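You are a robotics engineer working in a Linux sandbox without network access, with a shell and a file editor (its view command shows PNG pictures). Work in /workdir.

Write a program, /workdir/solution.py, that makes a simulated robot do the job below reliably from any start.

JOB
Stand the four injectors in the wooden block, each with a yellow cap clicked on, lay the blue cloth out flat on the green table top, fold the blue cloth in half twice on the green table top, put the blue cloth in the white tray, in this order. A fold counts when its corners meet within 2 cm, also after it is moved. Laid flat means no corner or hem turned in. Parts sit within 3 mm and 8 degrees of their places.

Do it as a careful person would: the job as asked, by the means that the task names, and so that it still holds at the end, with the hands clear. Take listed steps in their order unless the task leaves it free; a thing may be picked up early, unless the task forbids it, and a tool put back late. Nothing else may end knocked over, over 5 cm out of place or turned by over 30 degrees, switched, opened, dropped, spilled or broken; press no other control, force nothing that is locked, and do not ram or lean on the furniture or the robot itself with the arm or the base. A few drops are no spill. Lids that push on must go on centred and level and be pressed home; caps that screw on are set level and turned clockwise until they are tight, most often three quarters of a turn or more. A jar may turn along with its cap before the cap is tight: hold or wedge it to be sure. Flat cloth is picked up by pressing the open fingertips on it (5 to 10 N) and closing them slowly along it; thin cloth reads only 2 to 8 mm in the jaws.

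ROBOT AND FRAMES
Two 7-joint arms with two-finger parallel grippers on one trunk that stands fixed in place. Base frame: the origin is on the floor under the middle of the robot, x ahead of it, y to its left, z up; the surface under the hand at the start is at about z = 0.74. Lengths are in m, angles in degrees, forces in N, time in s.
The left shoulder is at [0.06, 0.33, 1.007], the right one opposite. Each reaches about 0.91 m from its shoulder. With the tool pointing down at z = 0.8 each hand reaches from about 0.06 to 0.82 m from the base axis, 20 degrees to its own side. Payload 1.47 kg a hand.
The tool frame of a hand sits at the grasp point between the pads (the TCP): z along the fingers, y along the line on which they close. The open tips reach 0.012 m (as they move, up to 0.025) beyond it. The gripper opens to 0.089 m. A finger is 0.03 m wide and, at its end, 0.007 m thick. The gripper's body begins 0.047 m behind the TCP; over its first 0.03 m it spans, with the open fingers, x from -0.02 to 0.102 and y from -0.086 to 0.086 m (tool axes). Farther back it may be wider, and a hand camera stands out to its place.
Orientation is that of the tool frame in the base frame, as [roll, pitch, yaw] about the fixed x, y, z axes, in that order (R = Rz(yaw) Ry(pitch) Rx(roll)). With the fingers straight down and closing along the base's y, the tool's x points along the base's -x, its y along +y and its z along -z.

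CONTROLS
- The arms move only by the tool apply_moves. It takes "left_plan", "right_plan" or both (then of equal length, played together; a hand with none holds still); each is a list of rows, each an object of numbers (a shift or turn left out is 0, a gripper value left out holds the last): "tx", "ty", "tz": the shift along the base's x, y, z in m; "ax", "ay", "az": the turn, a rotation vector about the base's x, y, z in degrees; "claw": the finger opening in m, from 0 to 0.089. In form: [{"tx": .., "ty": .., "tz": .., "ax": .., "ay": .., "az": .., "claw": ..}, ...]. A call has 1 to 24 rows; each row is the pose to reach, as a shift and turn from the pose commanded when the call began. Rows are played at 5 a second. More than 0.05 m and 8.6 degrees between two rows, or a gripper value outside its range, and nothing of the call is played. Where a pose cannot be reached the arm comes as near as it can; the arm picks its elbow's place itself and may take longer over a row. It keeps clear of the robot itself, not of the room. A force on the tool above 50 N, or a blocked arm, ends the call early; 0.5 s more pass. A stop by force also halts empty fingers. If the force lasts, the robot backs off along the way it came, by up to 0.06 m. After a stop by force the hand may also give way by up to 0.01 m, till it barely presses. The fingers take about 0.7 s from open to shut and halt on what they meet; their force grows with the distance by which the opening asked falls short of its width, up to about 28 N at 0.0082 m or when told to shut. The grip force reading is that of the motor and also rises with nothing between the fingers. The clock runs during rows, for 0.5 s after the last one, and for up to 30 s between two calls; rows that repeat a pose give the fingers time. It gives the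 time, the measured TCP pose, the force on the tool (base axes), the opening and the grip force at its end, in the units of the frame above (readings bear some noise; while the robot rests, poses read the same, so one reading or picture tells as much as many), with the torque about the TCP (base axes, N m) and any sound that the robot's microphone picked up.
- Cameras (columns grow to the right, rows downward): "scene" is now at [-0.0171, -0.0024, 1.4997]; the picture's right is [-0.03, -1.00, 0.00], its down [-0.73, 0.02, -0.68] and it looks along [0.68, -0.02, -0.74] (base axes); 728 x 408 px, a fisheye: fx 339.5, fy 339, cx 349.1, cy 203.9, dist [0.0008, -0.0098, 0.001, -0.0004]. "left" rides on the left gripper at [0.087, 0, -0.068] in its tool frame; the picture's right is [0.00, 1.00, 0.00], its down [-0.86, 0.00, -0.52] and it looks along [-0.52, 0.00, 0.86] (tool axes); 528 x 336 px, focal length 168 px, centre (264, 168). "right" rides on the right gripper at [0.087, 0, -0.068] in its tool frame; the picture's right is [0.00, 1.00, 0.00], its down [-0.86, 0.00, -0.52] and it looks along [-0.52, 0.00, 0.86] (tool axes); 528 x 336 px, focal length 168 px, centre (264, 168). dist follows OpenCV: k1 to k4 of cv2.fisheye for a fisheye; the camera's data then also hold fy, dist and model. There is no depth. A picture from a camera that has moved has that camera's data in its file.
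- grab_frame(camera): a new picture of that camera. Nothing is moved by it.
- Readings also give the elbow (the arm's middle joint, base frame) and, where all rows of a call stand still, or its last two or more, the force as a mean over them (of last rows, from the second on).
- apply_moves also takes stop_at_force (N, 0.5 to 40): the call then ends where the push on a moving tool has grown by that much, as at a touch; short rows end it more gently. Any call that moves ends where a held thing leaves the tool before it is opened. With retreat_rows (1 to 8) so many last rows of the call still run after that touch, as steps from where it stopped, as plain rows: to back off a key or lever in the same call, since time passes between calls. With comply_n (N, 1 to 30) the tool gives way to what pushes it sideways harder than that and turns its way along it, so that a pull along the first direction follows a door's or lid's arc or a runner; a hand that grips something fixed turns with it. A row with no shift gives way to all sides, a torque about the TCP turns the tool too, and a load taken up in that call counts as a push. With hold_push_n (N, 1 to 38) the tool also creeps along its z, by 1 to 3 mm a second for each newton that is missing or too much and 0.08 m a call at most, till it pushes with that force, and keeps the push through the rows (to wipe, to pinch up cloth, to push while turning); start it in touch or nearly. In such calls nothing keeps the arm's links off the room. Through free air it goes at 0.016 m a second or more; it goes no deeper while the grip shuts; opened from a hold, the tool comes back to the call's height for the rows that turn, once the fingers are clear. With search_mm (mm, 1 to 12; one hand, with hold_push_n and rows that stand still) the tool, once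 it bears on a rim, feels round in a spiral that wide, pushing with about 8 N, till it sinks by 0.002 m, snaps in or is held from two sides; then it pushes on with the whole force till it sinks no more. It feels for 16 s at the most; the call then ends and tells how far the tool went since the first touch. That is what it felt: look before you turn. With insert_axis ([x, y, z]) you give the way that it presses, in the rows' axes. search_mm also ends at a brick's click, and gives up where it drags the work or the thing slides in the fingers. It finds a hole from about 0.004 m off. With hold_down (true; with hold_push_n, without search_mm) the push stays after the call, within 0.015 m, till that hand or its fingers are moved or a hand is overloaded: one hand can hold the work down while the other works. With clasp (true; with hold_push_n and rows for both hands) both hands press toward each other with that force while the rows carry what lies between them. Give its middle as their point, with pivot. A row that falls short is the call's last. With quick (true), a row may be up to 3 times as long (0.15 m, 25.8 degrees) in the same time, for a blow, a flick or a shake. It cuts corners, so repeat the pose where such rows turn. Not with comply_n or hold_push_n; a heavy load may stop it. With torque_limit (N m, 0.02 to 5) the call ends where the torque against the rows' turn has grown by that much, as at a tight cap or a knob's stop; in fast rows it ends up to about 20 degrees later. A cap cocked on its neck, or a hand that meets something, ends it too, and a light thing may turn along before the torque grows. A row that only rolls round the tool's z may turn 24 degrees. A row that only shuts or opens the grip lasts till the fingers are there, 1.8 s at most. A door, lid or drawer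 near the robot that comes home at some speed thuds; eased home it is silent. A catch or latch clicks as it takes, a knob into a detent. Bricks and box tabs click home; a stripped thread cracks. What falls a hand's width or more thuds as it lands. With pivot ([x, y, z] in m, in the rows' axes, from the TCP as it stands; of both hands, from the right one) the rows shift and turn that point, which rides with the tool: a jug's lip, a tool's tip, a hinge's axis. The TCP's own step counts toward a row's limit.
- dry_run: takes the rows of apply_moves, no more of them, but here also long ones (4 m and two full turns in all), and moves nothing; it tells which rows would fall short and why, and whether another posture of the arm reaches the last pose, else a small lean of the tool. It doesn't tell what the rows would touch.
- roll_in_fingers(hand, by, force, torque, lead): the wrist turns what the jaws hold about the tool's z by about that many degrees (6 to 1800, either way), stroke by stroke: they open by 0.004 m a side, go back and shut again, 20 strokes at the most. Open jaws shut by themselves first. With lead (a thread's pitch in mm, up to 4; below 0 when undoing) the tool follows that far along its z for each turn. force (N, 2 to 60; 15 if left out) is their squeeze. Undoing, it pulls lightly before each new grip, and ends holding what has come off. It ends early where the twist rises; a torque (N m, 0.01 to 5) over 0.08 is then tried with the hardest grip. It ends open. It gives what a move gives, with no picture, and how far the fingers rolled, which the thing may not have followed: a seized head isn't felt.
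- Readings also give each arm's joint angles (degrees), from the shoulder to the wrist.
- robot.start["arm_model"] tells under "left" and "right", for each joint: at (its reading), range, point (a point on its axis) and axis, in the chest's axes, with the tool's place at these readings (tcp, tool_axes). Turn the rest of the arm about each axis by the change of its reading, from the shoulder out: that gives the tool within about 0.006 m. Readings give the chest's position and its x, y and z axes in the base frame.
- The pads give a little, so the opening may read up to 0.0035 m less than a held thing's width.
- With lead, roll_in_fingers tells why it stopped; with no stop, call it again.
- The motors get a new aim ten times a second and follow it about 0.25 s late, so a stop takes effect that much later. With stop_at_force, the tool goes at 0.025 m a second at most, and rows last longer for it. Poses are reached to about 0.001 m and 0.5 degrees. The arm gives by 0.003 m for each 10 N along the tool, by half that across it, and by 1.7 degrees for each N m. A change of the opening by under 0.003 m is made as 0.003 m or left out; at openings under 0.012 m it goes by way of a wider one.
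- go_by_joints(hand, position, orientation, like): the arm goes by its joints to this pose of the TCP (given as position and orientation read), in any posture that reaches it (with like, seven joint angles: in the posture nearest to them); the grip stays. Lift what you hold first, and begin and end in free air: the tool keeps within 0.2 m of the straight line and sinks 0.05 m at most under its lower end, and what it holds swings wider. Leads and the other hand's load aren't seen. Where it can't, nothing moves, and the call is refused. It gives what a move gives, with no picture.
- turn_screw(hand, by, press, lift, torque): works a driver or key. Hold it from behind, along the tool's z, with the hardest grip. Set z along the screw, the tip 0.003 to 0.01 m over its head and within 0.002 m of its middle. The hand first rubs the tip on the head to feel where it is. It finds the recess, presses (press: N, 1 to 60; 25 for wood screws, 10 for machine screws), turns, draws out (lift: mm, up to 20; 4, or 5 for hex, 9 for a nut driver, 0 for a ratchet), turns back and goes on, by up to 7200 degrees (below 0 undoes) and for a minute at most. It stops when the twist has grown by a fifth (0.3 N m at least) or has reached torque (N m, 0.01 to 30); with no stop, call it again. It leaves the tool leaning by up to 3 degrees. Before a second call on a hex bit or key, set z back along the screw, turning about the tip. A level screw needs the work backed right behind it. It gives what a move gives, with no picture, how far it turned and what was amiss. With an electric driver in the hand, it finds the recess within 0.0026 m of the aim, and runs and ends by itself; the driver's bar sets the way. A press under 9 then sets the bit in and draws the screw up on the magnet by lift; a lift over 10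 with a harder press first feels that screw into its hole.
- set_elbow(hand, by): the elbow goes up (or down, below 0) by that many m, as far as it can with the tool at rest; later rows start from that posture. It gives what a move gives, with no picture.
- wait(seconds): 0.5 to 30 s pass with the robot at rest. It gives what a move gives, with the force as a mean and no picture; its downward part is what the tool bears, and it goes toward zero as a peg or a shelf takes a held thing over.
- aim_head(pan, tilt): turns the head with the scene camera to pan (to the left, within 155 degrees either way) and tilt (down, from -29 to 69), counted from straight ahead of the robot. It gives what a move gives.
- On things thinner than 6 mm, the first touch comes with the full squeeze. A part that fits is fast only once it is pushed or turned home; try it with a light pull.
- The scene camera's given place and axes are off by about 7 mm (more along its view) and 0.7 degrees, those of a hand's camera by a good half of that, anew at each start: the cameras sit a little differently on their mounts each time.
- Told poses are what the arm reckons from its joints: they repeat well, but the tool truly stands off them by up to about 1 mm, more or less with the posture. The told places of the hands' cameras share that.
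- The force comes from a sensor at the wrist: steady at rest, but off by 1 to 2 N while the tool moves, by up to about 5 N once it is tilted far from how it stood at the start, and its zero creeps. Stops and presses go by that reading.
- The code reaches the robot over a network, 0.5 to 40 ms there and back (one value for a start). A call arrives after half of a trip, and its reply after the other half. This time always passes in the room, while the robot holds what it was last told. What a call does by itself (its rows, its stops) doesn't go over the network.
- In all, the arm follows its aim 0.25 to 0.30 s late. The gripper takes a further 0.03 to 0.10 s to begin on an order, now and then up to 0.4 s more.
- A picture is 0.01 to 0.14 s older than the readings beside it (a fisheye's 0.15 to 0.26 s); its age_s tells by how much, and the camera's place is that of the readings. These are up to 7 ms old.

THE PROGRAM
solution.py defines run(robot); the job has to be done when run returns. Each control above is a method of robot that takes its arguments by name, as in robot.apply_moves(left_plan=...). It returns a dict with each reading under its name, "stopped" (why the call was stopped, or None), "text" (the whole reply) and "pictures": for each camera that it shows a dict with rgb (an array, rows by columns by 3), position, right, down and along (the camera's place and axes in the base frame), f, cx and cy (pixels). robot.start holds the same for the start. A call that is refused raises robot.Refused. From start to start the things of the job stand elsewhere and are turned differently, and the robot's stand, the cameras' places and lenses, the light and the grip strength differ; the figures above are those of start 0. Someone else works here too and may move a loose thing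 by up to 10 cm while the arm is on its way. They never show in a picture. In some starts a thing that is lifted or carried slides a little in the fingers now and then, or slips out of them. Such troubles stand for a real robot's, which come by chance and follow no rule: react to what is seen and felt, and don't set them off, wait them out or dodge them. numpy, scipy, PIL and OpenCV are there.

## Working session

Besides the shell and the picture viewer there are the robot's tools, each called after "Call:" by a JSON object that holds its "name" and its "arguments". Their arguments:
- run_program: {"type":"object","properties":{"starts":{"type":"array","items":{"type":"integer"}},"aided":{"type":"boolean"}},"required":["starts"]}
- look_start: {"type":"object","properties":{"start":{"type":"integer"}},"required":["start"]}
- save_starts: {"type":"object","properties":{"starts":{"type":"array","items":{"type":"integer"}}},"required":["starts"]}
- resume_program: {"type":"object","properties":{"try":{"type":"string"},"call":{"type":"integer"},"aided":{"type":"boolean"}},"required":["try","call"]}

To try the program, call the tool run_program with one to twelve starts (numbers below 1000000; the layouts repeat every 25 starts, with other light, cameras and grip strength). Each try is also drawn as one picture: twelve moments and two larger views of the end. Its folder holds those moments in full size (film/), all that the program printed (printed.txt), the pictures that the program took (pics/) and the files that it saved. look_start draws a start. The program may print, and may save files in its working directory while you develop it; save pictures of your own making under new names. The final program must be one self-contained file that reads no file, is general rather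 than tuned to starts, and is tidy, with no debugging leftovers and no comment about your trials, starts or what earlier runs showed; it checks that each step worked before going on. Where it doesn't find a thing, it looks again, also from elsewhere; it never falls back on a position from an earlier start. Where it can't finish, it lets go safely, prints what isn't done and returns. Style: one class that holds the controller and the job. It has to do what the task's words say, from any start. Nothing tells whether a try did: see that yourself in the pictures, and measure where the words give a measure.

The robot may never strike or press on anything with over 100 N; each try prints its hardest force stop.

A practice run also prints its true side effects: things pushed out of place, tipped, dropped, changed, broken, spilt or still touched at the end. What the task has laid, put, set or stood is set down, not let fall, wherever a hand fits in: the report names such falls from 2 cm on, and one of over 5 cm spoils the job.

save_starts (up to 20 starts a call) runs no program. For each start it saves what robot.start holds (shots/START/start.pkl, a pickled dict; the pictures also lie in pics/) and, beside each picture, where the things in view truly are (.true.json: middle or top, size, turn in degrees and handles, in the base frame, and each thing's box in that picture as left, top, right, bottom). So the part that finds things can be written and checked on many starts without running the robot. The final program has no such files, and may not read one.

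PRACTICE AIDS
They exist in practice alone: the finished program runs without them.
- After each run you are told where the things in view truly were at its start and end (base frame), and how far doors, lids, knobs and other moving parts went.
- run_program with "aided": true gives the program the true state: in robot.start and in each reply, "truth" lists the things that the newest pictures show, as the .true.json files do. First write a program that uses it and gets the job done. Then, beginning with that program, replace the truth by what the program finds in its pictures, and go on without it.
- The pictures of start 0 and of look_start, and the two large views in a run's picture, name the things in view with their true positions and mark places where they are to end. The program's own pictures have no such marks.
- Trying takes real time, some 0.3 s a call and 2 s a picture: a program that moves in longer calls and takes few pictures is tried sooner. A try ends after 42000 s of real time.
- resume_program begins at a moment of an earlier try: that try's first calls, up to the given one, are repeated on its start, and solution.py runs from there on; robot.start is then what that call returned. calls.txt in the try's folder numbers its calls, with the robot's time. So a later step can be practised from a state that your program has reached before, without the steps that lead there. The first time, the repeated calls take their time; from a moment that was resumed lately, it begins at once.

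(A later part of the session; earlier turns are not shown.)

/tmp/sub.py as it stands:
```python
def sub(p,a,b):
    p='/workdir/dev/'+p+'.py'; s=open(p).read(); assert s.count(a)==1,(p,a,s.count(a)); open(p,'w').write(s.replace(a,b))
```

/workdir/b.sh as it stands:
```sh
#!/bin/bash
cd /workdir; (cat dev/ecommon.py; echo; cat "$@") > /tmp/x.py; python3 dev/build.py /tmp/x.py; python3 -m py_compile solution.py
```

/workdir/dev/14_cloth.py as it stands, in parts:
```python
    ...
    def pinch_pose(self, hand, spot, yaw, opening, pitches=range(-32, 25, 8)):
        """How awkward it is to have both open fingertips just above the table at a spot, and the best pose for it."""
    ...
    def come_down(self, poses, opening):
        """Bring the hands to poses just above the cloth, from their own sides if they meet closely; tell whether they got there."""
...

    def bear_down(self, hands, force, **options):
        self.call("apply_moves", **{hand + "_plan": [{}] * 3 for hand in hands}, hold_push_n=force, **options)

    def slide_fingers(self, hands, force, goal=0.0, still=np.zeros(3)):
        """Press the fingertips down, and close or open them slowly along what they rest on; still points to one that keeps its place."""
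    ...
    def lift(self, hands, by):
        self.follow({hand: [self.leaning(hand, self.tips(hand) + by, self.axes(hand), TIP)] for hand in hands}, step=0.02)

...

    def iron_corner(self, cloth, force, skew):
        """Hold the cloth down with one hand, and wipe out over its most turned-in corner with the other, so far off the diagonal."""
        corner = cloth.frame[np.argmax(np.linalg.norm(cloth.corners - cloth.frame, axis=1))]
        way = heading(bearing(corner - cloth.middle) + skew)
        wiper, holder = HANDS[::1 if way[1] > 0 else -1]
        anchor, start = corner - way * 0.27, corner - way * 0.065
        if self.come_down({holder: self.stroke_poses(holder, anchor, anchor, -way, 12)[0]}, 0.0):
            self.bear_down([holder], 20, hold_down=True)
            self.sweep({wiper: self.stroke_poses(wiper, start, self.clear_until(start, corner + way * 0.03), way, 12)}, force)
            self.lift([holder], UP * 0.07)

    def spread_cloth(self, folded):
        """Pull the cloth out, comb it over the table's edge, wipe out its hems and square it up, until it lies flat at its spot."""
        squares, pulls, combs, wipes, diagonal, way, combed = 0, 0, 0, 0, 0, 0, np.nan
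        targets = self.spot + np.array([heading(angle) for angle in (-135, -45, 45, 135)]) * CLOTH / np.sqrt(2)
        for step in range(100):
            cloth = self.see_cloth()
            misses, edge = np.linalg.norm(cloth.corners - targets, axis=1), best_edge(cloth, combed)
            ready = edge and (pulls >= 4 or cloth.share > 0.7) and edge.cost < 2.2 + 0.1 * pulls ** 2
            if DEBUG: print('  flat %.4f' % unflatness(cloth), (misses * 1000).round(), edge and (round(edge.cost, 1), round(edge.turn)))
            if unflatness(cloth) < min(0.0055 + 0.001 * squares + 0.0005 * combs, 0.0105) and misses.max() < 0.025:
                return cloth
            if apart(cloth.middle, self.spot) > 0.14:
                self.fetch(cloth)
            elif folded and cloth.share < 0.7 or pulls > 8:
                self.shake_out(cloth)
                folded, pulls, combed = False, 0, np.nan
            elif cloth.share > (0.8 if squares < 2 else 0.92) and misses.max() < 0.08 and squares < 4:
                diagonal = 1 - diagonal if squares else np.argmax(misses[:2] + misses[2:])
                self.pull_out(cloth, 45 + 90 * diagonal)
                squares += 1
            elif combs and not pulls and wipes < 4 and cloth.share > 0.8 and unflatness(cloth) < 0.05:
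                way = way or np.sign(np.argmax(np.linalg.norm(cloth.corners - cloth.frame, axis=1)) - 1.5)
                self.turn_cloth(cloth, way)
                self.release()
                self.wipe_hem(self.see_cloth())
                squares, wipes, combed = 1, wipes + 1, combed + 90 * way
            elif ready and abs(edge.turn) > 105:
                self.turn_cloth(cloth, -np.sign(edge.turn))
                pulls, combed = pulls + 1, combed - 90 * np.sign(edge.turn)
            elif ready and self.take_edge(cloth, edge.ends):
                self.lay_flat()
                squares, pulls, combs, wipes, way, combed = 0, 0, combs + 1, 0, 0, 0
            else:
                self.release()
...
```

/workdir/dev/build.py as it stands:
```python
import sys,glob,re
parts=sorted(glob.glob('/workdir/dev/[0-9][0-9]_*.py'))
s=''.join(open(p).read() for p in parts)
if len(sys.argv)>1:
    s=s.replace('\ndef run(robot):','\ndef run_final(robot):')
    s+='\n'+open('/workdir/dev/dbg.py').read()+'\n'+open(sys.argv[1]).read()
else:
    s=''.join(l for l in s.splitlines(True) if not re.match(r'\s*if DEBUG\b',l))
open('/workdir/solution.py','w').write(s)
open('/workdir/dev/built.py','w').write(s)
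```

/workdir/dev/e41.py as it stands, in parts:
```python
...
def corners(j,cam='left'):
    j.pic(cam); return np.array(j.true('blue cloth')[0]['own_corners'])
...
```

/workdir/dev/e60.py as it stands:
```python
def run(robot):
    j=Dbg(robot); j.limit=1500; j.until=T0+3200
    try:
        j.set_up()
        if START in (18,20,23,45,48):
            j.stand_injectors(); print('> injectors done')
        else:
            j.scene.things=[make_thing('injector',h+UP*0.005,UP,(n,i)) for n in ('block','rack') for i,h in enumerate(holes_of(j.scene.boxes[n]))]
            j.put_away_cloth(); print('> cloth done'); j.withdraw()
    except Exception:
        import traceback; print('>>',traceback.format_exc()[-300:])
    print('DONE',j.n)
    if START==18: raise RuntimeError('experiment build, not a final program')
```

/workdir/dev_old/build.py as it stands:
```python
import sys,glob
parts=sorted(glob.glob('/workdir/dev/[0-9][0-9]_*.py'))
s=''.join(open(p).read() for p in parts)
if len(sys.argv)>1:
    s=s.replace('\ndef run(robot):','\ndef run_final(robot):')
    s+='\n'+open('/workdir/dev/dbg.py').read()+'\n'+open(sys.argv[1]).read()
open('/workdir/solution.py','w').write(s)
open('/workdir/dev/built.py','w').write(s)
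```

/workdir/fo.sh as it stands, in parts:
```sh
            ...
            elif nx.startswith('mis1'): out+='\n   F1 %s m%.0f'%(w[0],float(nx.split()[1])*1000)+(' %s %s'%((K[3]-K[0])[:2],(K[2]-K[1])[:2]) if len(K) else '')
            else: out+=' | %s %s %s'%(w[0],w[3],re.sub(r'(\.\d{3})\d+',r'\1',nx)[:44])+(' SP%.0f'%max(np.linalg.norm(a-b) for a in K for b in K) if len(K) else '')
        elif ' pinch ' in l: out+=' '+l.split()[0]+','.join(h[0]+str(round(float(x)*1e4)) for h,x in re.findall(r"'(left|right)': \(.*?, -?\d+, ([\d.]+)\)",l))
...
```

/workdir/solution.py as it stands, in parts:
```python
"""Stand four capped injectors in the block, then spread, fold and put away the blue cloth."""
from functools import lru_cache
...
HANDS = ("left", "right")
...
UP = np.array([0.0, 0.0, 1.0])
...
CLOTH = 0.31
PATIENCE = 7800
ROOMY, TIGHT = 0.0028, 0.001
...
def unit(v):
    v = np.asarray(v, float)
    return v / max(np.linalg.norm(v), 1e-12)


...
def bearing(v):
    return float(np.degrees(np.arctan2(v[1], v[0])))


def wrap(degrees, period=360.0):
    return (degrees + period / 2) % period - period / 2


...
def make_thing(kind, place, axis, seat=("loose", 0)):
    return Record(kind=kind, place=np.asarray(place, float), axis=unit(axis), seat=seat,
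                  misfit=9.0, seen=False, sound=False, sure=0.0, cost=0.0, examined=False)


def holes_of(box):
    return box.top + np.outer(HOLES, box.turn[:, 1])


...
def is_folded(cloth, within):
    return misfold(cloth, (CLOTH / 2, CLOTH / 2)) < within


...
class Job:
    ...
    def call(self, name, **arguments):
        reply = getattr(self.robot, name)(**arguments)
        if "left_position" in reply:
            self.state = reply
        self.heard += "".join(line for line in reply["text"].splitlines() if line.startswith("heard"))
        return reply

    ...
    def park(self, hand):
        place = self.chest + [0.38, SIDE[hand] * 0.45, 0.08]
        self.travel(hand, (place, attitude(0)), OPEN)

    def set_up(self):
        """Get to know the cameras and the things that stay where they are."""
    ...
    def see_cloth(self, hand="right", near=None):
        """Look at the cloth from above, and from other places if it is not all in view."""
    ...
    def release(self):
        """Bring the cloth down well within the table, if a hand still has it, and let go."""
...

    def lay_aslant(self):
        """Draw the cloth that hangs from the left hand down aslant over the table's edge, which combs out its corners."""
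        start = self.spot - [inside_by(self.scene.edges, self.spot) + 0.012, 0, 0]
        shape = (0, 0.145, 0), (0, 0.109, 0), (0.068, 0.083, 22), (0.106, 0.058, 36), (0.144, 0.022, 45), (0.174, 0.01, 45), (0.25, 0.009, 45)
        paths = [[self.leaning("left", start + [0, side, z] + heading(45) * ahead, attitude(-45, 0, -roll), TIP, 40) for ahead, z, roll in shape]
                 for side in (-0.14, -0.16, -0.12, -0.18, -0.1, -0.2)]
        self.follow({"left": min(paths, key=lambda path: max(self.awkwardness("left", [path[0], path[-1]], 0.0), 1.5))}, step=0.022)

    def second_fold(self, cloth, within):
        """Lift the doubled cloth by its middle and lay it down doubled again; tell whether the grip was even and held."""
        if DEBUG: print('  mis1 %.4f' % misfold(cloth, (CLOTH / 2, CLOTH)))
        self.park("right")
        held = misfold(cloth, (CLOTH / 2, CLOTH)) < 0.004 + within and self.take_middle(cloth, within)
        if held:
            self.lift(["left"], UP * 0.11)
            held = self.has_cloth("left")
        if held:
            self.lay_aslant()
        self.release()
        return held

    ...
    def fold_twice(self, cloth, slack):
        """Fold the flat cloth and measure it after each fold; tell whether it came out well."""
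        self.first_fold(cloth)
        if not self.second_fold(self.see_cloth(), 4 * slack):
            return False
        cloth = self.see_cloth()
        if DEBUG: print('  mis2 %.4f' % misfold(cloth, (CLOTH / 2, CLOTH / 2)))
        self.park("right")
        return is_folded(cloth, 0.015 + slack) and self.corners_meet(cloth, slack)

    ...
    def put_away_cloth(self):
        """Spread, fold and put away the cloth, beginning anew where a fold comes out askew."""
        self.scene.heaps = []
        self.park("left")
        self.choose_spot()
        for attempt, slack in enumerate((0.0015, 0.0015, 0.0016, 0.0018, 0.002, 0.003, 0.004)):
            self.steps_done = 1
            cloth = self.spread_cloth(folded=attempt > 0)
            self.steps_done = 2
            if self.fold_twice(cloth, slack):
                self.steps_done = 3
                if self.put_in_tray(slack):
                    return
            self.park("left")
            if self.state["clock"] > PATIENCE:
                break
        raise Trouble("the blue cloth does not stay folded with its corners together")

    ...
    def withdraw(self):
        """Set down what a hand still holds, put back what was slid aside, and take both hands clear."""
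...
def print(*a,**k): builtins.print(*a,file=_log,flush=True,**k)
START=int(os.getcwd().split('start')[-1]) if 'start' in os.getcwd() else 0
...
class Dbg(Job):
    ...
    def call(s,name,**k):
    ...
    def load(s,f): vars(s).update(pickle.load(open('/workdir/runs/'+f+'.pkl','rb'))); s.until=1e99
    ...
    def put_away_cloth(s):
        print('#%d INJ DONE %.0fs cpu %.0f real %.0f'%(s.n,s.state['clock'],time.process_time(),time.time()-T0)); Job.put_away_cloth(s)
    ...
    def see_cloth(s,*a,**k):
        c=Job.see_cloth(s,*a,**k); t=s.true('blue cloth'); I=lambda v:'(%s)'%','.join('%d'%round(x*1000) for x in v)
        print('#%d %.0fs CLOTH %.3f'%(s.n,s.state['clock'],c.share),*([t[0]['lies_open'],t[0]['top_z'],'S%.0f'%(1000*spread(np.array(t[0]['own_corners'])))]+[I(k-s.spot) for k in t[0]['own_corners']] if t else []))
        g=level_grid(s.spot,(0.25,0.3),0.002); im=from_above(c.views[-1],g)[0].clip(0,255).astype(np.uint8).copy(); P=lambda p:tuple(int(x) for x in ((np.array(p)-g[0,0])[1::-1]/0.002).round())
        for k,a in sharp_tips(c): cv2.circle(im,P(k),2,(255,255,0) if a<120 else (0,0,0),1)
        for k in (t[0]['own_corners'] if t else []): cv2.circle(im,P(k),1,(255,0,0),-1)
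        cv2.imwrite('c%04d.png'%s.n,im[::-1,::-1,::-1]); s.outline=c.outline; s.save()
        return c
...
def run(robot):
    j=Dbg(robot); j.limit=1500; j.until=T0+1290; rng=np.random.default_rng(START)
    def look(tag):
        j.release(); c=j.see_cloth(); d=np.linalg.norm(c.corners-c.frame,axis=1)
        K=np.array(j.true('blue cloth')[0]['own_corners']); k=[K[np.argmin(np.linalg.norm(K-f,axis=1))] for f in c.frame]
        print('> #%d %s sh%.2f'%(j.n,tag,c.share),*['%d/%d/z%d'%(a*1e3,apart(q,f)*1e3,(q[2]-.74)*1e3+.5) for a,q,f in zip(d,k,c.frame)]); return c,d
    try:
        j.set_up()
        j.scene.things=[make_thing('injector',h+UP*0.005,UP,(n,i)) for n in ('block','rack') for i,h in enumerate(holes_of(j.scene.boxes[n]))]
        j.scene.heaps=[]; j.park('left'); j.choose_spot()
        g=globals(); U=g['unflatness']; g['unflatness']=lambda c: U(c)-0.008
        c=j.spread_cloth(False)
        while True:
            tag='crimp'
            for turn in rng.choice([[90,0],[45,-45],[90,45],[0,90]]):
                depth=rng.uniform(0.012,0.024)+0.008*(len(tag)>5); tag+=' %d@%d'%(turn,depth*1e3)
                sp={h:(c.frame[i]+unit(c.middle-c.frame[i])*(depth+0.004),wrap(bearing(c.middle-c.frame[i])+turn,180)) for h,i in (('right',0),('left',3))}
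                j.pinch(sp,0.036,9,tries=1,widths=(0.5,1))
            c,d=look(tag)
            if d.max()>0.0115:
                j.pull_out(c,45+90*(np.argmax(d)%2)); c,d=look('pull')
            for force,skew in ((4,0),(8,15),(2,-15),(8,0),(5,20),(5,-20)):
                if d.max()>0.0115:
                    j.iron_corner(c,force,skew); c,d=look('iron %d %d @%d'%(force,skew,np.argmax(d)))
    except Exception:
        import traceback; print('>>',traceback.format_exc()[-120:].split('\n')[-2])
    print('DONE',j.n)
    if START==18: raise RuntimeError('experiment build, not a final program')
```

```bash
cd /workdir && cp dev/final_b.txt solution.py; for d in runs/165_*; do echo "== $d"; grep -E "^>|STOP|SHORT" $d/log.txt | cut -c1-130; done
```

```text
== runs/165_start1
> #155 crimp 45@23 -45@21 sh1.00 5/8/z12 7/6/z2 13/9/z1 9/7/z1
> #169 pull sh0.99 1/1/z7 20/19/z2 5/1/z1 9/5/z1
  #178 SHORT left [ 0.4569 -0.0165  0.8365] [ 0.4514 -0.0125  0.8227] [ 29.8  18.    9.7 121.7   6.4  35.3  78.7]
> #186 iron 4 0 @1 sh0.80 18/17/z7 117/130/z1 25/24/z1 8/4/z1
  #187 SHORT left [ 0.4196 -0.0814  0.8439] [ 0.4162 -0.0231  0.8967] [ 47.6   7.4  -4.5 121.5   6.7  46.4 -67.8]
  #199 SHORT left [ 0.4234 -0.0861  0.8369] [ 0.4196 -0.0835  0.8239] [ 49.2  22.5  -1.5 113.7   7.4  39.6 -77.6]
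> #207 iron 8 15 @1 sh0.80 18/17/z8 117/130/z1 25/24/z1 8/4/z1
  #216 SHORT left [0.5222 0.0144 0.8363] [0.517  0.0164 0.8236] [ 30.2  23.1   2.  113.3  12.8  38.7  52.4]
> #224 iron 2 -15 @1 sh0.80 18/17/z7 118/130/z1 27/23/z1 8/4/z1
  #233 SHORT left [ 0.4668 -0.031   0.8371] [ 0.463  -0.0282  0.8234] [ 31.1  20.9   9.1 117.1   5.7  36.9  80.5]
> #242 iron 8 0 @1 sh0.80 16/15/z8 117/129/z1 27/23/z1 7/3/z1
  #243 SHORT left [ 0.4101 -0.1041  0.8439] [ 0.4084 -0.029   0.9026] [ 43.6   5.5  -0.2 123.6  10.5  44.3 -62. ]
  #255 SHORT left [ 0.4133 -0.1087  0.8366] [ 0.4105 -0.1062  0.8246] [ 49.1  24.6   1.4 110.2   3.7  41.5 -66.9]
> #263 iron 5 20 @1 sh0.80 16/16/z7 125/131/z1 26/23/z1 7/4/z1
  #272 SHORT left [0.5444 0.0235 0.8366] [0.539  0.0254 0.8224] [ 29.6  25.4   0.3 109.9  14.5  39.9  44. ]
> #280 iron 5 -20 @1 sh0.80 16/16/z7 117/130/z1 23/22/z1 5/2/z1
> #304 crimp 90@23 45@23 sh0.86 6/7/z9 97/99/z1 17/17/z1 14/13/z5
> #318 pull sh0.96 23/22/z8 5/2/z1 11/7/z1 4/1/z2
  #327 SHORT left [ 0.5668 -0.0451  0.8363] [ 0.5632 -0.0403  0.8196] [25.  40.4 10.2 85.1  6.2 56.3 -9.5]
> #336 iron 4 0 @0 sh0.86 78/79/z2 30/29/z1 4/2/z1 20/17/z4
  #345 SHORT left [ 0.5018 -0.0129  0.836 ] [ 0.4983 -0.0123  0.8245] [ 22.1  26.   13.5 109.    8.9  44.3   2.2]
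> #353 iron 8 15 @0 sh0.86 76/79/z2 30/29/z1 4/1/z1 20/17/z4
  #362 SHORT left [ 0.6089 -0.105   0.8374] [ 0.6043 -0.1026  0.8206] [ 27.2  52.7  13.2  65.3   1.4  59.2 -22. ]
> #371 iron 2 -15 @0 sh0.86 75/76/z2 32/31/z1 4/1/z1 18/15/z4
  #380 SHORT left [ 0.5605 -0.0547  0.8363] [ 0.5564 -0.0503  0.8207] [22.9 40.8 14.3 85.2  3.  56.1 -7.7]
> #388 iron 8 0 @0 sh0.72 123/125/z14 30/29/z1 4/1/z1 53/52/z2
  #397 SHORT left [ 0.4925 -0.0052  0.8361] [ 0.4877 -0.0033  0.8237] [ 18.9  23.3  16.6 114.    7.7  40.8   8.3]
> #406 iron 5 20 @0 sh0.73 122/124/z14 30/29/z1 4/1/z1 54/52/z1
>> RuntimeError: call limit
== runs/165_start1017
  #199 STOP apply_moves stopped in row 4 (right hand): the held thing left the tool; the commanded pose is now the measured one
> #217 crimp 0@21 90@31 sh1.02 15/17/z1 3/2/z3 3/0/z1 17/15/z5
> #231 pull sh0.99 11/9/z1 1/1/z4 18/15/z2 5/4/z4
> #248 iron 4 0 @2 sh0.92 14/11/z1 19/19/z4 24/21/z1 10/9/z5
  #256 SHORT left [0.6745 0.0393 0.8356] [0.6753 0.0481 0.8259] [ 16.5  49.6   7.2  68.3   7.3  61.6 -17. ]
  #257 SHORT right [ 0.5196 -0.1921  0.8361] [ 0.513  -0.1947  0.8233] [ -1.4  12.2  15.2 129.2  10.5  37.1  39.7]
> #265 iron 8 15 @2 sh0.80 16/15/z1 1/4/z11 107/110/z1 12/11/z4
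> #283 iron 2 -15 @2 sh0.80 16/14/z1 1/4/z11 106/111/z1 12/11/z4
> #300 iron 8 0 @2 sh0.81 15/13/z1 2/5/z11 109/112/z1 14/12/z4
> #317 iron 5 20 @2 sh0.81 16/14/z1 3/5/z11 107/109/z1 11/10/z4
> #334 iron 5 -20 @2 sh0.81 15/13/z1 2/4/z11 108/111/z1 10/10/z3
> #358 crimp 0@19 90@20 sh0.87 12/13/z1 3/3/z3 89/90/z1 16/12/z2
> #372 pull sh0.61 2/54/z2 77/130/z2 4/145/z2 90/127/z2
>> RuntimeError: call limit
== runs/165_start1018
> #156 crimp 0@17 90@30 sh1.02 13/13/z8 8/3/z1 9/7/z1 19/17/z1
> #170 pull sh1.03 9/12/z12 6/3/z1 11/8/z1 8/5/z1
> #187 iron 4 0 @2 sh0.97 5/5/z10 16/13/z1 6/2/z1 21/19/z1
  #196 SHORT right [0.5339 0.0077 0.8357] [0.5302 0.0056 0.8232] [ 17.2  35.1  17.9  94.    0.8  57.8 -28. ]
> #205 iron 8 15 @3 sh0.97 10/9/z10 6/3/z1 24/24/z1 6/1/z1
> #222 iron 2 -15 @2 sh0.98 11/11/z10 5/3/z1 17/17/z1 4/1/z1
> #240 iron 8 0 @2 sh1.00 9/7/z11 8/4/z1 10/7/z1 11/8/z1
> #265 crimp 90@21 45@26 sh1.01 14/13/z1 6/3/z1 7/5/z1 10/7/z1
> #279 pull sh0.95 3/3/z1 21/19/z1 6/2/z1 27/26/z1
  #288 SHORT right [ 0.4833 -0.0342  0.8356] [ 0.479  -0.0359  0.8242] [ 16.9  21.6  15.1 114.7   8.3  47.9 -20. ]
> #296 iron 4 0 @3 sh0.94 20/20/z1 7/2/z1 18/15/z1 17/15/z1
> #313 iron 8 15 @0 sh0.98 4/6/z2 18/13/z1 8/3/z1 27/26/z1
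> #330 iron 2 -15 @3 sh0.98 6/8/z2 18/13/z1 8/3/z1 25/23/z1
> #347 iron 8 0 @3 sh1.03 5/7/z2 7/4/z1 6/4/z1 12/5/z-5
  #356 SHORT right [0.4984 0.0479 0.8358] [0.4944 0.0468 0.8235] [ 17.6  35.8  24.1  94.6  -3.7  57.7 -26. ]
> #365 iron 5 20 @3 sh0.99 3/4/z2 9/6/z1 18/17/z1 11/2/z-8
  #374 SHORT right [0.3255 0.0505 0.8362] [0.3216 0.047  0.825 ] [ 41.7   8.5  12.6 134.    2.   33.5 -62.9]
> #382 iron 5 -20 @2 sh0.99 6/8/z2 14/13/z1 3/1/z1 40/41/z1
> #390 crimp 90@15 45@27 sh0.99 4/8/z2 14/13/z1 3/1/z1 40/41/z1
> #404 pull sh1.05 7/4/z1 6/4/z1 3/2/z1 6/3/z1
  #410 STOP apply_moves stopped in row 4 (left hand): the held thing left the tool; the commanded pose is now the measured one
> #421 crimp 90@17 45@27 sh1.01 13/8/z1 6/3/z1 2/0/z1 10/6/z1
>> RuntimeError: call limit
== runs/165_start1019
> #273 crimp 45@16 -45@25 sh1.01 14/12/z1 4/2/z1 6/9/z16 11/12/z5
> #287 pull sh1.01 7/4/z1 13/8/z1 5/5/z14 10/11/z4
  #296 SHORT left [0.3636 0.0618 0.836 ] [0.3588 0.0654 0.8252] [ 31.3  -1.9   8.4 147.2  13.6  30.   72.9]
> #304 iron 4 0 @1 sh0.47 122/167/z1 52/51/z1 6/6/z14 76/78/z1
> #321 iron 8 15 @0 sh0.47 122/167/z1 50/51/z1 6/6/z15 76/79/z1
  #330 SHORT left [ 0.5694 -0.0488  0.8356] [ 0.565  -0.048   0.8216] [ 39.   42.8  -8.4  79.9  19.7  62.2 -24.3]
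> #341 iron 2 -15 @0 sh0.48 123/167/z1 50/52/z1 5/5/z14 76/78/z1
  #350 SHORT left [ 0.5146 -0.0049  0.8356] [ 0.5108 -0.0038  0.8238] [ 40.5  27.5  -8.7 105.3  21.2  49.4 -14.2]
> #358 iron 8 0 @0 sh0.48 123/168/z1 52/54/z1 6/7/z15 74/76/z1
  #367 SHORT left [0.4278 0.0297 0.8354] [0.4234 0.0312 0.824 ] [ 40.   10.4  -3.8 131.7  21.1  34.8   6.8]
> #375 iron 5 20 @0 sh0.48 132/171/z1 53/55/z1 5/6/z14 73/76/z1
  #384 SHORT left [ 0.5848 -0.0695  0.8357] [ 0.5795 -0.0681  0.8209] [ 36.5  49.1  -4.5  68.6  16.1  67.3 -25.3]
> #392 iron 5 -20 @0 sh0.48 142/165/z1 48/53/z1 5/6/z15 73/79/z1
  #405 STOP apply_moves stopped in row 2 (right hand): the held thing left the tool; the commanded pose is now the measured one
>> RuntimeError: call limit
== runs/165_start1022
  #192 STOP apply_moves stopped in row 4 (left hand): the held thing left the tool; the commanded pose is now the measured one
> #210 crimp 0@23 90@27 sh1.02 11/10/z3 8/4/z1 2/1/z7 16/14/z1
> #224 pull sh1.02 15/13/z2 8/3/z1 9/8/z8 9/5/z1
> #241 iron 4 0 @0 sh0.96 7/5/z3 8/4/z1 1/1/z7 26/27/z1
  #251 SHORT right [0.5704 0.0517 0.8358] [0.5656 0.0498 0.8215] [ 14.7  48.1  27.7  75.7 -10.3  65.2 -19.8]
> #262 iron 8 15 @3 sh0.91 1/0/z4 14/9/z1 1/3/z11 36/34/z1
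> #279 iron 2 -15 @3 sh0.97 21/18/z3 9/6/z1 3/2/z9 11/7/z1
  #288 SHORT left [0.5291 0.0664 0.8362] [0.5259 0.0682 0.8245] [ 16.4  25.6  10.  107.6   8.9  51.8 -27.1]
> #296 iron 8 0 @0 sh0.91 8/8/z4 20/20/z1 3/1/z7 24/25/z1
  #306 SHORT right [0.5781 0.0736 0.8358] [0.5734 0.0718 0.8217] [ 24.7  50.9  16.1  66.9  -1.9  68.7 -25.3]
> #314 iron 5 20 @3 sh0.96 3/7/z4 13/9/z1 4/4/z9 10/8/z1
  #323 SHORT left [0.5277 0.1216 0.8367] [0.5232 0.1231 0.8243] [ 10.5  16.6  10.9 123.2  12.1  37.   34.2]
> #334 iron 5 -20 @1 sh0.94 5/3/z5 6/3/z1 13/14/z11 5/3/z1
> #358 crimp 90@19 0@26 sh0.97 12/13/z12 7/3/z1 5/4/z7 8/7/z1
> #372 pull sh1.00 1/1/z7 13/8/z1 1/0/z6 4/2/z1
  #381 SHORT left [0.4651 0.0625 0.8372] [0.4606 0.0644 0.826 ] [  6.9  12.9  24.6 129.3   3.2  34.8  73.1]
> #389 iron 4 0 @1 sh0.94 10/9/z6 24/20/z1 4/3/z8 6/2/z1
  #390 SHORT left [0.4247 0.0079 0.8439] [0.4191 0.0672 0.8766] [ 26.    0.1   8.8 133.9   5.6  42.5 -73.9]
>> RuntimeError: call limit
== runs/165_start17
> #201 crimp 90@13 45@26 sh1.00 12/9/z1 4/3/z7 1/0/z5 13/14/z1
> #217 pull sh1.03 5/4/z1 3/2/z7 5/2/z5 4/2/z1
> #241 crimp 0@16 90@22 sh1.03 13/11/z1 6/5/z7 1/0/z4 13/15/z1
> #255 pull sh1.01 6/3/z1 14/12/z6 1/0/z4 11/8/z1
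  #265 SHORT left [ 0.4598 -0.0963  0.8363] [ 0.4544 -0.0917  0.8213] [ 40.9  26.7   4.8 108.5   6.4  38.7 -94.5]
> #274 iron 4 0 @1 sh0.46 73/74/z1 1/29/z1 31/30/z5 119/184/z1
  #283 SHORT right [ 0.665  -0.1767  0.8365] [ 0.661  -0.1761  0.8221] [ 24.5  48.3 -19.7  71.   21.7  74.3 -66. ]
> #291 iron 8 15 @3 sh0.46 82/82/z1 1/32/z1 28/28/z5 117/181/z1
> #308 iron 2 -15 @3 sh0.46 6/3/z1 3/42/z1 91/94/z4 132/196/z6
  #317 SHORT right [ 0.6164 -0.2515  0.8365] [ 0.6123 -0.2498  0.8237] [ 30.7  34.5 -31.6  98.4  32.   61.7 -46.1]
> #325 iron 8 0 @3 sh0.46 10/7/z1 3/42/z1 85/87/z4 158/201/z7
  #335 SHORT right [ 0.6869 -0.1847  0.8354] [ 0.6828 -0.184   0.8215] [ 25.1  52.6 -25.6  65.5  29.4  76.3 -55.8]
> #344 iron 5 20 @3 sh0.46 11/9/z1 2/42/z1 85/86/z5 160/201/z8
> #362 iron 5 -20 @3 sh0.46 9/6/z1 3/44/z1 88/89/z5 161/199/z8
  #367 STOP apply_moves stopped in row 3 (left hand): the held thing left the tool; the commanded pose is now the measured one
>> RuntimeError: call limit
== runs/165_start18
> #156 crimp 0@20 90@23 sh1.02 8/11/z16 8/6/z1 11/8/z1 19/18/z1
> #170 pull sh1.03 9/13/z16 6/2/z1 9/6/z1 8/5/z1
> #186 crimp 45@12 -45@31 sh1.02 11/11/z11 8/3/z1 9/6/z1 8/6/z1
> #202 crimp 90@19 45@26 sh1.01 14/12/z4 8/3/z1 10/6/z1 14/11/z1
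> #216 pull sh1.03 12/9/z2 6/2/z1 11/8/z1 4/3/z1
  #225 SHORT left [0.4815 0.0065 0.836 ] [0.4779 0.0089 0.824 ] [ 23.1  23.3  11.3 111.9   9.9  47.9 -17.7]
> #233 iron 4 0 @0 sh0.95 12/10/z1 23/17/z1 8/6/z1 15/17/z1
  #234 SHORT left [ 0.3665 -0.0448  0.8438] [ 0.3704 -0.0054  0.9007] [ 36.6  -1.7   8.5 132.3   8.7  43.4 -74.2]
> #254 iron 8 15 @1 sh1.01 7/6/z3 17/6/z1 10/7/z1 6/4/z1
  #263 SHORT left [0.4862 0.0302 0.8365] [0.4821 0.0312 0.8247] [ 13.9  17.9  19.3 122.7   5.8  34.7  55.7]
> #271 iron 2 -15 @1 sh1.01 5/5/z3 19/8/z1 13/8/z1 4/3/z1
> #289 iron 8 0 @1 sh1.01 9/5/z3 22/12/z1 17/13/z1 4/2/z1
  #290 STOP apply_moves stopped in row 17 (left hand): the force on the tool passed its limit at 62 N (the readings are from after
  #302 SHORT left [ 0.3772 -0.0963  0.8363] [ 0.3746 -0.0929  0.8248] [ 33.4  20.2  19.7 118.8  -5.3  37.9 -61.1]
> #310 iron 5 20 @1 sh1.01 10/6/z3 23/15/z1 18/13/z1 6/3/z1
  #319 SHORT left [0.5158 0.0303 0.8362] [0.5109 0.032  0.8239] [ 12.8  21.9  18.9 117.1   4.   36.7  51.5]
> #327 iron 5 -20 @1 sh1.01 9/6/z3 23/16/z1 14/10/z1 4/3/z1
> #335 crimp 90@17 45@21 sh1.01 9/7/z3 23/16/z1 14/10/z1 4/3/z1
> #349 pull sh1.02 12/11/z2 8/5/z1 14/10/z1 6/4/z1
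> #367 iron 4 0 @2 sh0.98 3/0/z2 15/13/z1 4/2/z1 16/13/z1
  #376 SHORT right [0.5435 0.0061 0.8362] [0.5397 0.003  0.8236] [ 14.5  36.9  20.8  91.8  -1.7  58.9 -26.8]
> #385 iron 8 15 @3 sh0.88 3/2/z2 10/5/z1 29/31/z1 62/61/z1
> #404 iron 2 -15 @3 sh0.88 3/0/z1 8/5/z1 30/31/z1 60/59/z1
  #414 SHORT right [ 0.4937 -0.0367  0.8359] [ 0.4899 -0.0401  0.8236] [ 11.2  22.4  20.  114.7   6.1  46.  -13.7]
> #424 iron 8 0 @3 sh0.80 8/8/z1 9/6/z1 26/40/z21 70/68/z1
>> RuntimeError: call limit
== runs/165_start19
> #221 crimp 90@23 45@23 sh1.04 13/10/z1 5/3/z1 3/1/z1 11/13/z3
> #236 pull sh1.03 5/3/z1 10/8/z1 3/1/z1 11/7/z1
> #252 crimp 45@12 -45@23 sh1.04 13/12/z-5 5/2/z1 3/0/z1 13/13/z1
> #267 pull sh1.04 5/4/z1 8/6/z1 3/1/z1 9/8/z1
> #283 crimp 90@21 0@26 sh1.01 2/7/z7 6/4/z1 3/1/z1 10/9/z1
> #299 crimp 90@15 45@30 sh1.04 6/7/z0 11/6/z1 3/1/z1 10/11/z1
> #316 pull sh1.04 4/6/z0 8/5/z1 3/1/z1 7/6/z1
> #333 crimp 90@17 0@24 sh1.02 1/8/z13 10/6/z1 4/2/z1 11/11/z1
> #350 pull sh1.05 2/7/z5 11/8/z1 3/0/z1 7/8/z1
> #367 iron 4 0 @1 sh0.86 9/8/z6 107/181/z10 16/15/z1 5/1/z1
  #368 STOP apply_moves stopped in row 17 (left hand): the force on the tool passed its limit at 69 N (the readings are from after
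> #388 iron 8 15 @1 sh0.86 16/15/z6 102/180/z10 10/8/z1 4/1/z1
> #405 iron 2 -15 @1 sh0.86 9/8/z6 108/181/z10 16/15/z1 4/2/z1
> #424 iron 8 0 @1 sh0.86 16/15/z6 102/180/z10 9/8/z1 6/2/z1
  #425 STOP apply_moves stopped in row 17 (right hand): the force on the tool passed its limit at 70 N (the readings are from afte
>> RuntimeError: call limit
== runs/165_start22
> #371 crimp 0@14 90@21 sh1.04 10/9/z6 2/0/z1 5/4/z1 18/14/z1
> #385 pull sh1.03 10/9/z6 2/0/z1 7/6/z1 5/4/z1
> #409 crimp 45@19 -45@25 sh1.00 14/12/z7 3/0/z1 7/6/z1 14/16/z12
> #426 pull sh1.02 14/13/z7 3/1/z1 8/6/z1 8/9/z12
>> RuntimeError: call limit
== runs/165_start326
> #165 crimp 90@18 0@30 sh0.98 15/13/z12 7/4/z1 3/2/z1 11/12/z1
> #179 pull sh0.99 1/1/z7 16/12/z2 1/2/z1 11/7/z1
  #188 SHORT left [ 0.4672 -0.0199  0.8368] [ 0.4616 -0.0149  0.823 ] [ 16.2  20.8  23.5 119.3  -2.8  36.2  85.1]
> #196 iron 4 0 @1 sh0.97 22/22/z10 3/10/z23 26/24/z4 4/2/z2
  #203 SHORT left [0.7192 0.095  0.7659] [0.7159 0.0787 0.7665] [ 11.3  57.6   9.9  65.8   6.6  52.2 -19.2]
  #204 SHORT left [0.7159 0.0787 0.8365] [0.7178 0.0938 0.8266] [ 10.8  51.5   9.1  66.2   6.   57.8 -17.8]
  #205 SHORT right [ 0.5768 -0.165   0.8362] [ 0.5693 -0.1702  0.8203] [-13.3  24.5  29.3 115.7  -2.6  40.1  45.7]
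> #214 iron 8 15 @2 sh0.84 2/1/z8 18/18/z1 100/102/z1 25/21/z2
> #231 iron 2 -15 @2 sh0.84 3/2/z7 19/19/z1 96/101/z1 24/20/z1
> #249 iron 8 0 @2 sh0.84 3/3/z7 16/17/z1 99/103/z1 24/23/z1
  #258 SHORT right [ 0.5978 -0.1833  0.8362] [ 0.5926 -0.1831  0.8233] [ -9.3  26.5  23.7 110.5  -0.8  42.8  44.6]
> #267 iron 5 20 @2 sh0.85 3/2/z8 18/18/z1 98/102/z1 25/21/z1
> #284 iron 5 -20 @2 sh0.85 4/2/z7 19/19/z1 95/99/z1 24/20/z1
> #309 crimp 90@23 0@25 sh0.90 6/4/z1 14/11/z1 38/35/z1 3/1/z4
> #324 pull sh0.83 7/7/z1 13/7/z2 4/1/z1 79/77/z4
  #333 SHORT right [ 0.5374 -0.0802  0.8357] [ 0.5327 -0.0814  0.8241] [  4.7  26.5  21.1 108.5   3.   50.4 -21. ]
> #341 iron 4 0 @3 sh0.82 9/7/z1 13/9/z2 3/0/z1 81/78/z4
  #350 SHORT right [ 0.5819 -0.0242  0.8356] [ 0.5776 -0.0252  0.8235] [  6.1  42.1  28.   85.5  -9.3  62.3 -25.7]
> #359 iron 8 15 @3 sh0.82 9/7/z1 11/9/z2 3/1/z1 81/78/z4
> #376 iron 2 -15 @3 sh0.82 9/7/z1 13/8/z2 5/0/z1 81/78/z4
> #396 iron 8 0 @3 sh0.82 9/7/z1 13/11/z2 3/0/z1 83/80/z4
>> RuntimeError: call limit
```

```bash
cd /workdir && timeout 30 python3 - <<'E'
import glob,re,pickle,numpy as np
res=[]
for f in sorted(glob.glob('runs/1[4-6]*/log.txt')):
    if 'def lay_aslant' not in open(f.replace('log.txt','solution.py')).read(): continue
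    L=[l for l in open(f).read().split('\n') if 'TEXT' not in l]; armed=False; s1=None
    for a,b in zip(L,L[1:]):
        m=re.match(r'#(\d+) \d+s CLOTH ([\d.]+) [\d.]+ ([\d.]+) S(\d+)',a)
        if m and 'mis1' in b: s1=float(m[2]); m1=float(b.split()[1])
        if ' loop ' in a: armed=True
        k=re.match(r'\s+mis2 ([\d.]+)',b)
        if m and k and armed and s1:
            armed=False
            if float(k[1])<0.0166: res.append((round(float(m[2])/s1,3),float(m[2]),'S'+m[4]))
for S,t in zip((1016,1017,1018,1019,1021,1024,1020,1023),(7,6,9,10,10,9,43,55)):
    o=pickle.load(open('/tmp/seq%d.pkl'%S,'rb'))[0]; res.append((round(o[-1][1]/o[-2][1],3),round(o[-1][1],3),'S%d*'%t))
print(' | '.join('%s %s %s'%r for r in sorted(res)[:22]))
E
python3 - <<'E'
exec(open('/tmp/sub.py').read())
s=open('/workdir/dev/14_cloth.py').read()
old=s[s.index('    def iron_corner'):s.index('    def spread_cloth')]
sub('14_cloth',old,'''    def knead_corner(self, cloth, opening, skew):
        """Shut the fingertips on the most turned-in corner and spread it out under them, so far off the diagonal."""
        tip = cloth.corners[np.argmax(np.linalg.norm(cloth.corners - cloth.frame, axis=1))]
        inward = unit(cloth.middle - tip)
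        hand, other = HANDS[::1 if inward[1] < 0 else -1]
        self.park(other)
        cost, pose = self.pinch_pose(hand, tip + inward * 0.012, wrap(bearing(inward) + 90 + skew, 180), opening)
        if cost < 4 and self.come_down({hand: pose}, opening):
            self.slide_fingers([hand], 9)
            self.slide_fingers([hand], 9, 0.045)
            self.lift([hand], UP * 0.07)

''')
sub('14_cloth','hands, force, **options):\n        self.call("apply_moves", **{hand + "_plan": [{}] * 3 for hand in hands}, hold_push_n=force, **options)','hands, force):\n        self.call("apply_moves", **{hand + "_plan": [{}] * 3 for hand in hands}, hold_push_n=force)')
sub('14_cloth','squares, pulls, combs, wipes, diagonal, way, combed = 0, 0, 0, 0, 0, 0, np.nan','squares, pulls, combs, wipes, all_wipes, diagonal, way, combed = 0, 0, 0, 0, 0, 0, 0, np.nan')
sub('14_cloth','''            elif cloth.share > (0.8 if squares < 2''','''            elif all_wipes > 1 and squares % 2 and cloth.share > 0.99 and misses.max() < 0.025:
                self.knead_corner(cloth, 0.036 * (squares > 1), (0, 35, -35)[step % 3])
                squares += 1
            elif cloth.share > (0.8 if squares < 2''')
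sub('14_cloth','squares, wipes, combed = 1, wipes + 1, combed + 90 * way','squares, wipes, all_wipes, combed = 1, wipes + 1, all_wipes + 1, combed + 90 * way')
E
```

```text
0.482 0.254 S43* | 0.493 0.262 S20 | 0.498 0.261 S48 | 0.498 0.262 S55* | 0.501 0.268 S11 | 0.502 0.264 S33 | 0.503 0.266 S9* | 0.503 0.269 S10* | 0.504 0.264 S45 | 0.505 0.265 S9* | 0.505 0.268 S10 | 0.505 0.268 S19 | 0.505 0.268 S7* | 0.506 0.267 S14 | 0.506 0.269 S18 | 0.507 0.267 S6* | 0.508 0.269 S21 | 0.509 0.267 S12 | 0.509 0.268 S13 | 0.509 0.269 S16 | 0.509 0.271 S10 | 0.509 0.271 S9
```

```bash
cd /workdir && python3 - <<'E'
exec(open('/tmp/sub.py').read())
sub('15_folding','''        """Fold the flat cloth and measure it after each fold; tell whether it came out well."""''','''        """Fold the flat cloth and measure it after each fold; tell whether it came out well, at the full size that a hidden tuck would lessen."""''')
sub('15_folding','return is_folded(cloth, 0.015 + slack) and self.corners_meet','return is_folded(cloth, 0.015 + slack) and cloth.share > 0.2665 - 2 * slack and self.corners_meet')
sub('15_folding','< 0.004 + within and','< 0.003 + within and')
sub('15_folding','enumerate((0.0015, 0.0015, 0.0016, 0.0018, 0.002, 0.003, 0.004))','enumerate((0.0015,) * 4 + (0.002,) * 5 + (0.003, 0.004))')
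sub('00_head','PATIENCE = 7800','PATIENCE = 15000')
E
cat > dev/e64.py <<'E'
class E(Dbg):
    def spread_cloth(j,folded):
        c=Dbg.spread_cloth(j,folded)
        if folded: return c
        for n in range(2):
            k=(START+n*(1+START%3))%4; c.frame=c.corners.copy(); c.frame[k]+=0.01; op,skew=0.036*n,(0,35,-35)[(START+n)%3]
            j.knead_corner(c,op,skew); j.release(); c=j.see_cloth()
            print('> #%d knead @%d %.3f %d sh%.2f'%(j.n,k,op,skew,c.share),(np.linalg.norm(c.corners-c.frame,axis=1)*1e3).round())
        return Dbg.spread_cloth(j,False)
def run(robot):
    j=E(robot); j.limit=1500; j.until=T0+1680
    try:
        j.set_up()
        j.scene.things=[make_thing('injector',h+UP*0.005,UP,(n,i)) for n in ('block','rack') for i,h in enumerate(holes_of(j.scene.boxes[n]))]
        j.put_away_cloth(); print('> cloth done'); j.withdraw()
    except Exception:
        import traceback; print('>>',traceback.format_exc()[-200:].split('\n')[-2])
    print('DONE',j.n)
    if START==18: raise RuntimeError('experiment build, not a final program')
E
python3 dev/build.py && cp solution.py dev/final_c.txt && diff dev/final_b.txt dev/final_c.txt | grep -c '^[<>]'; ./b.sh dev/e64.py
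```

```text
29
```

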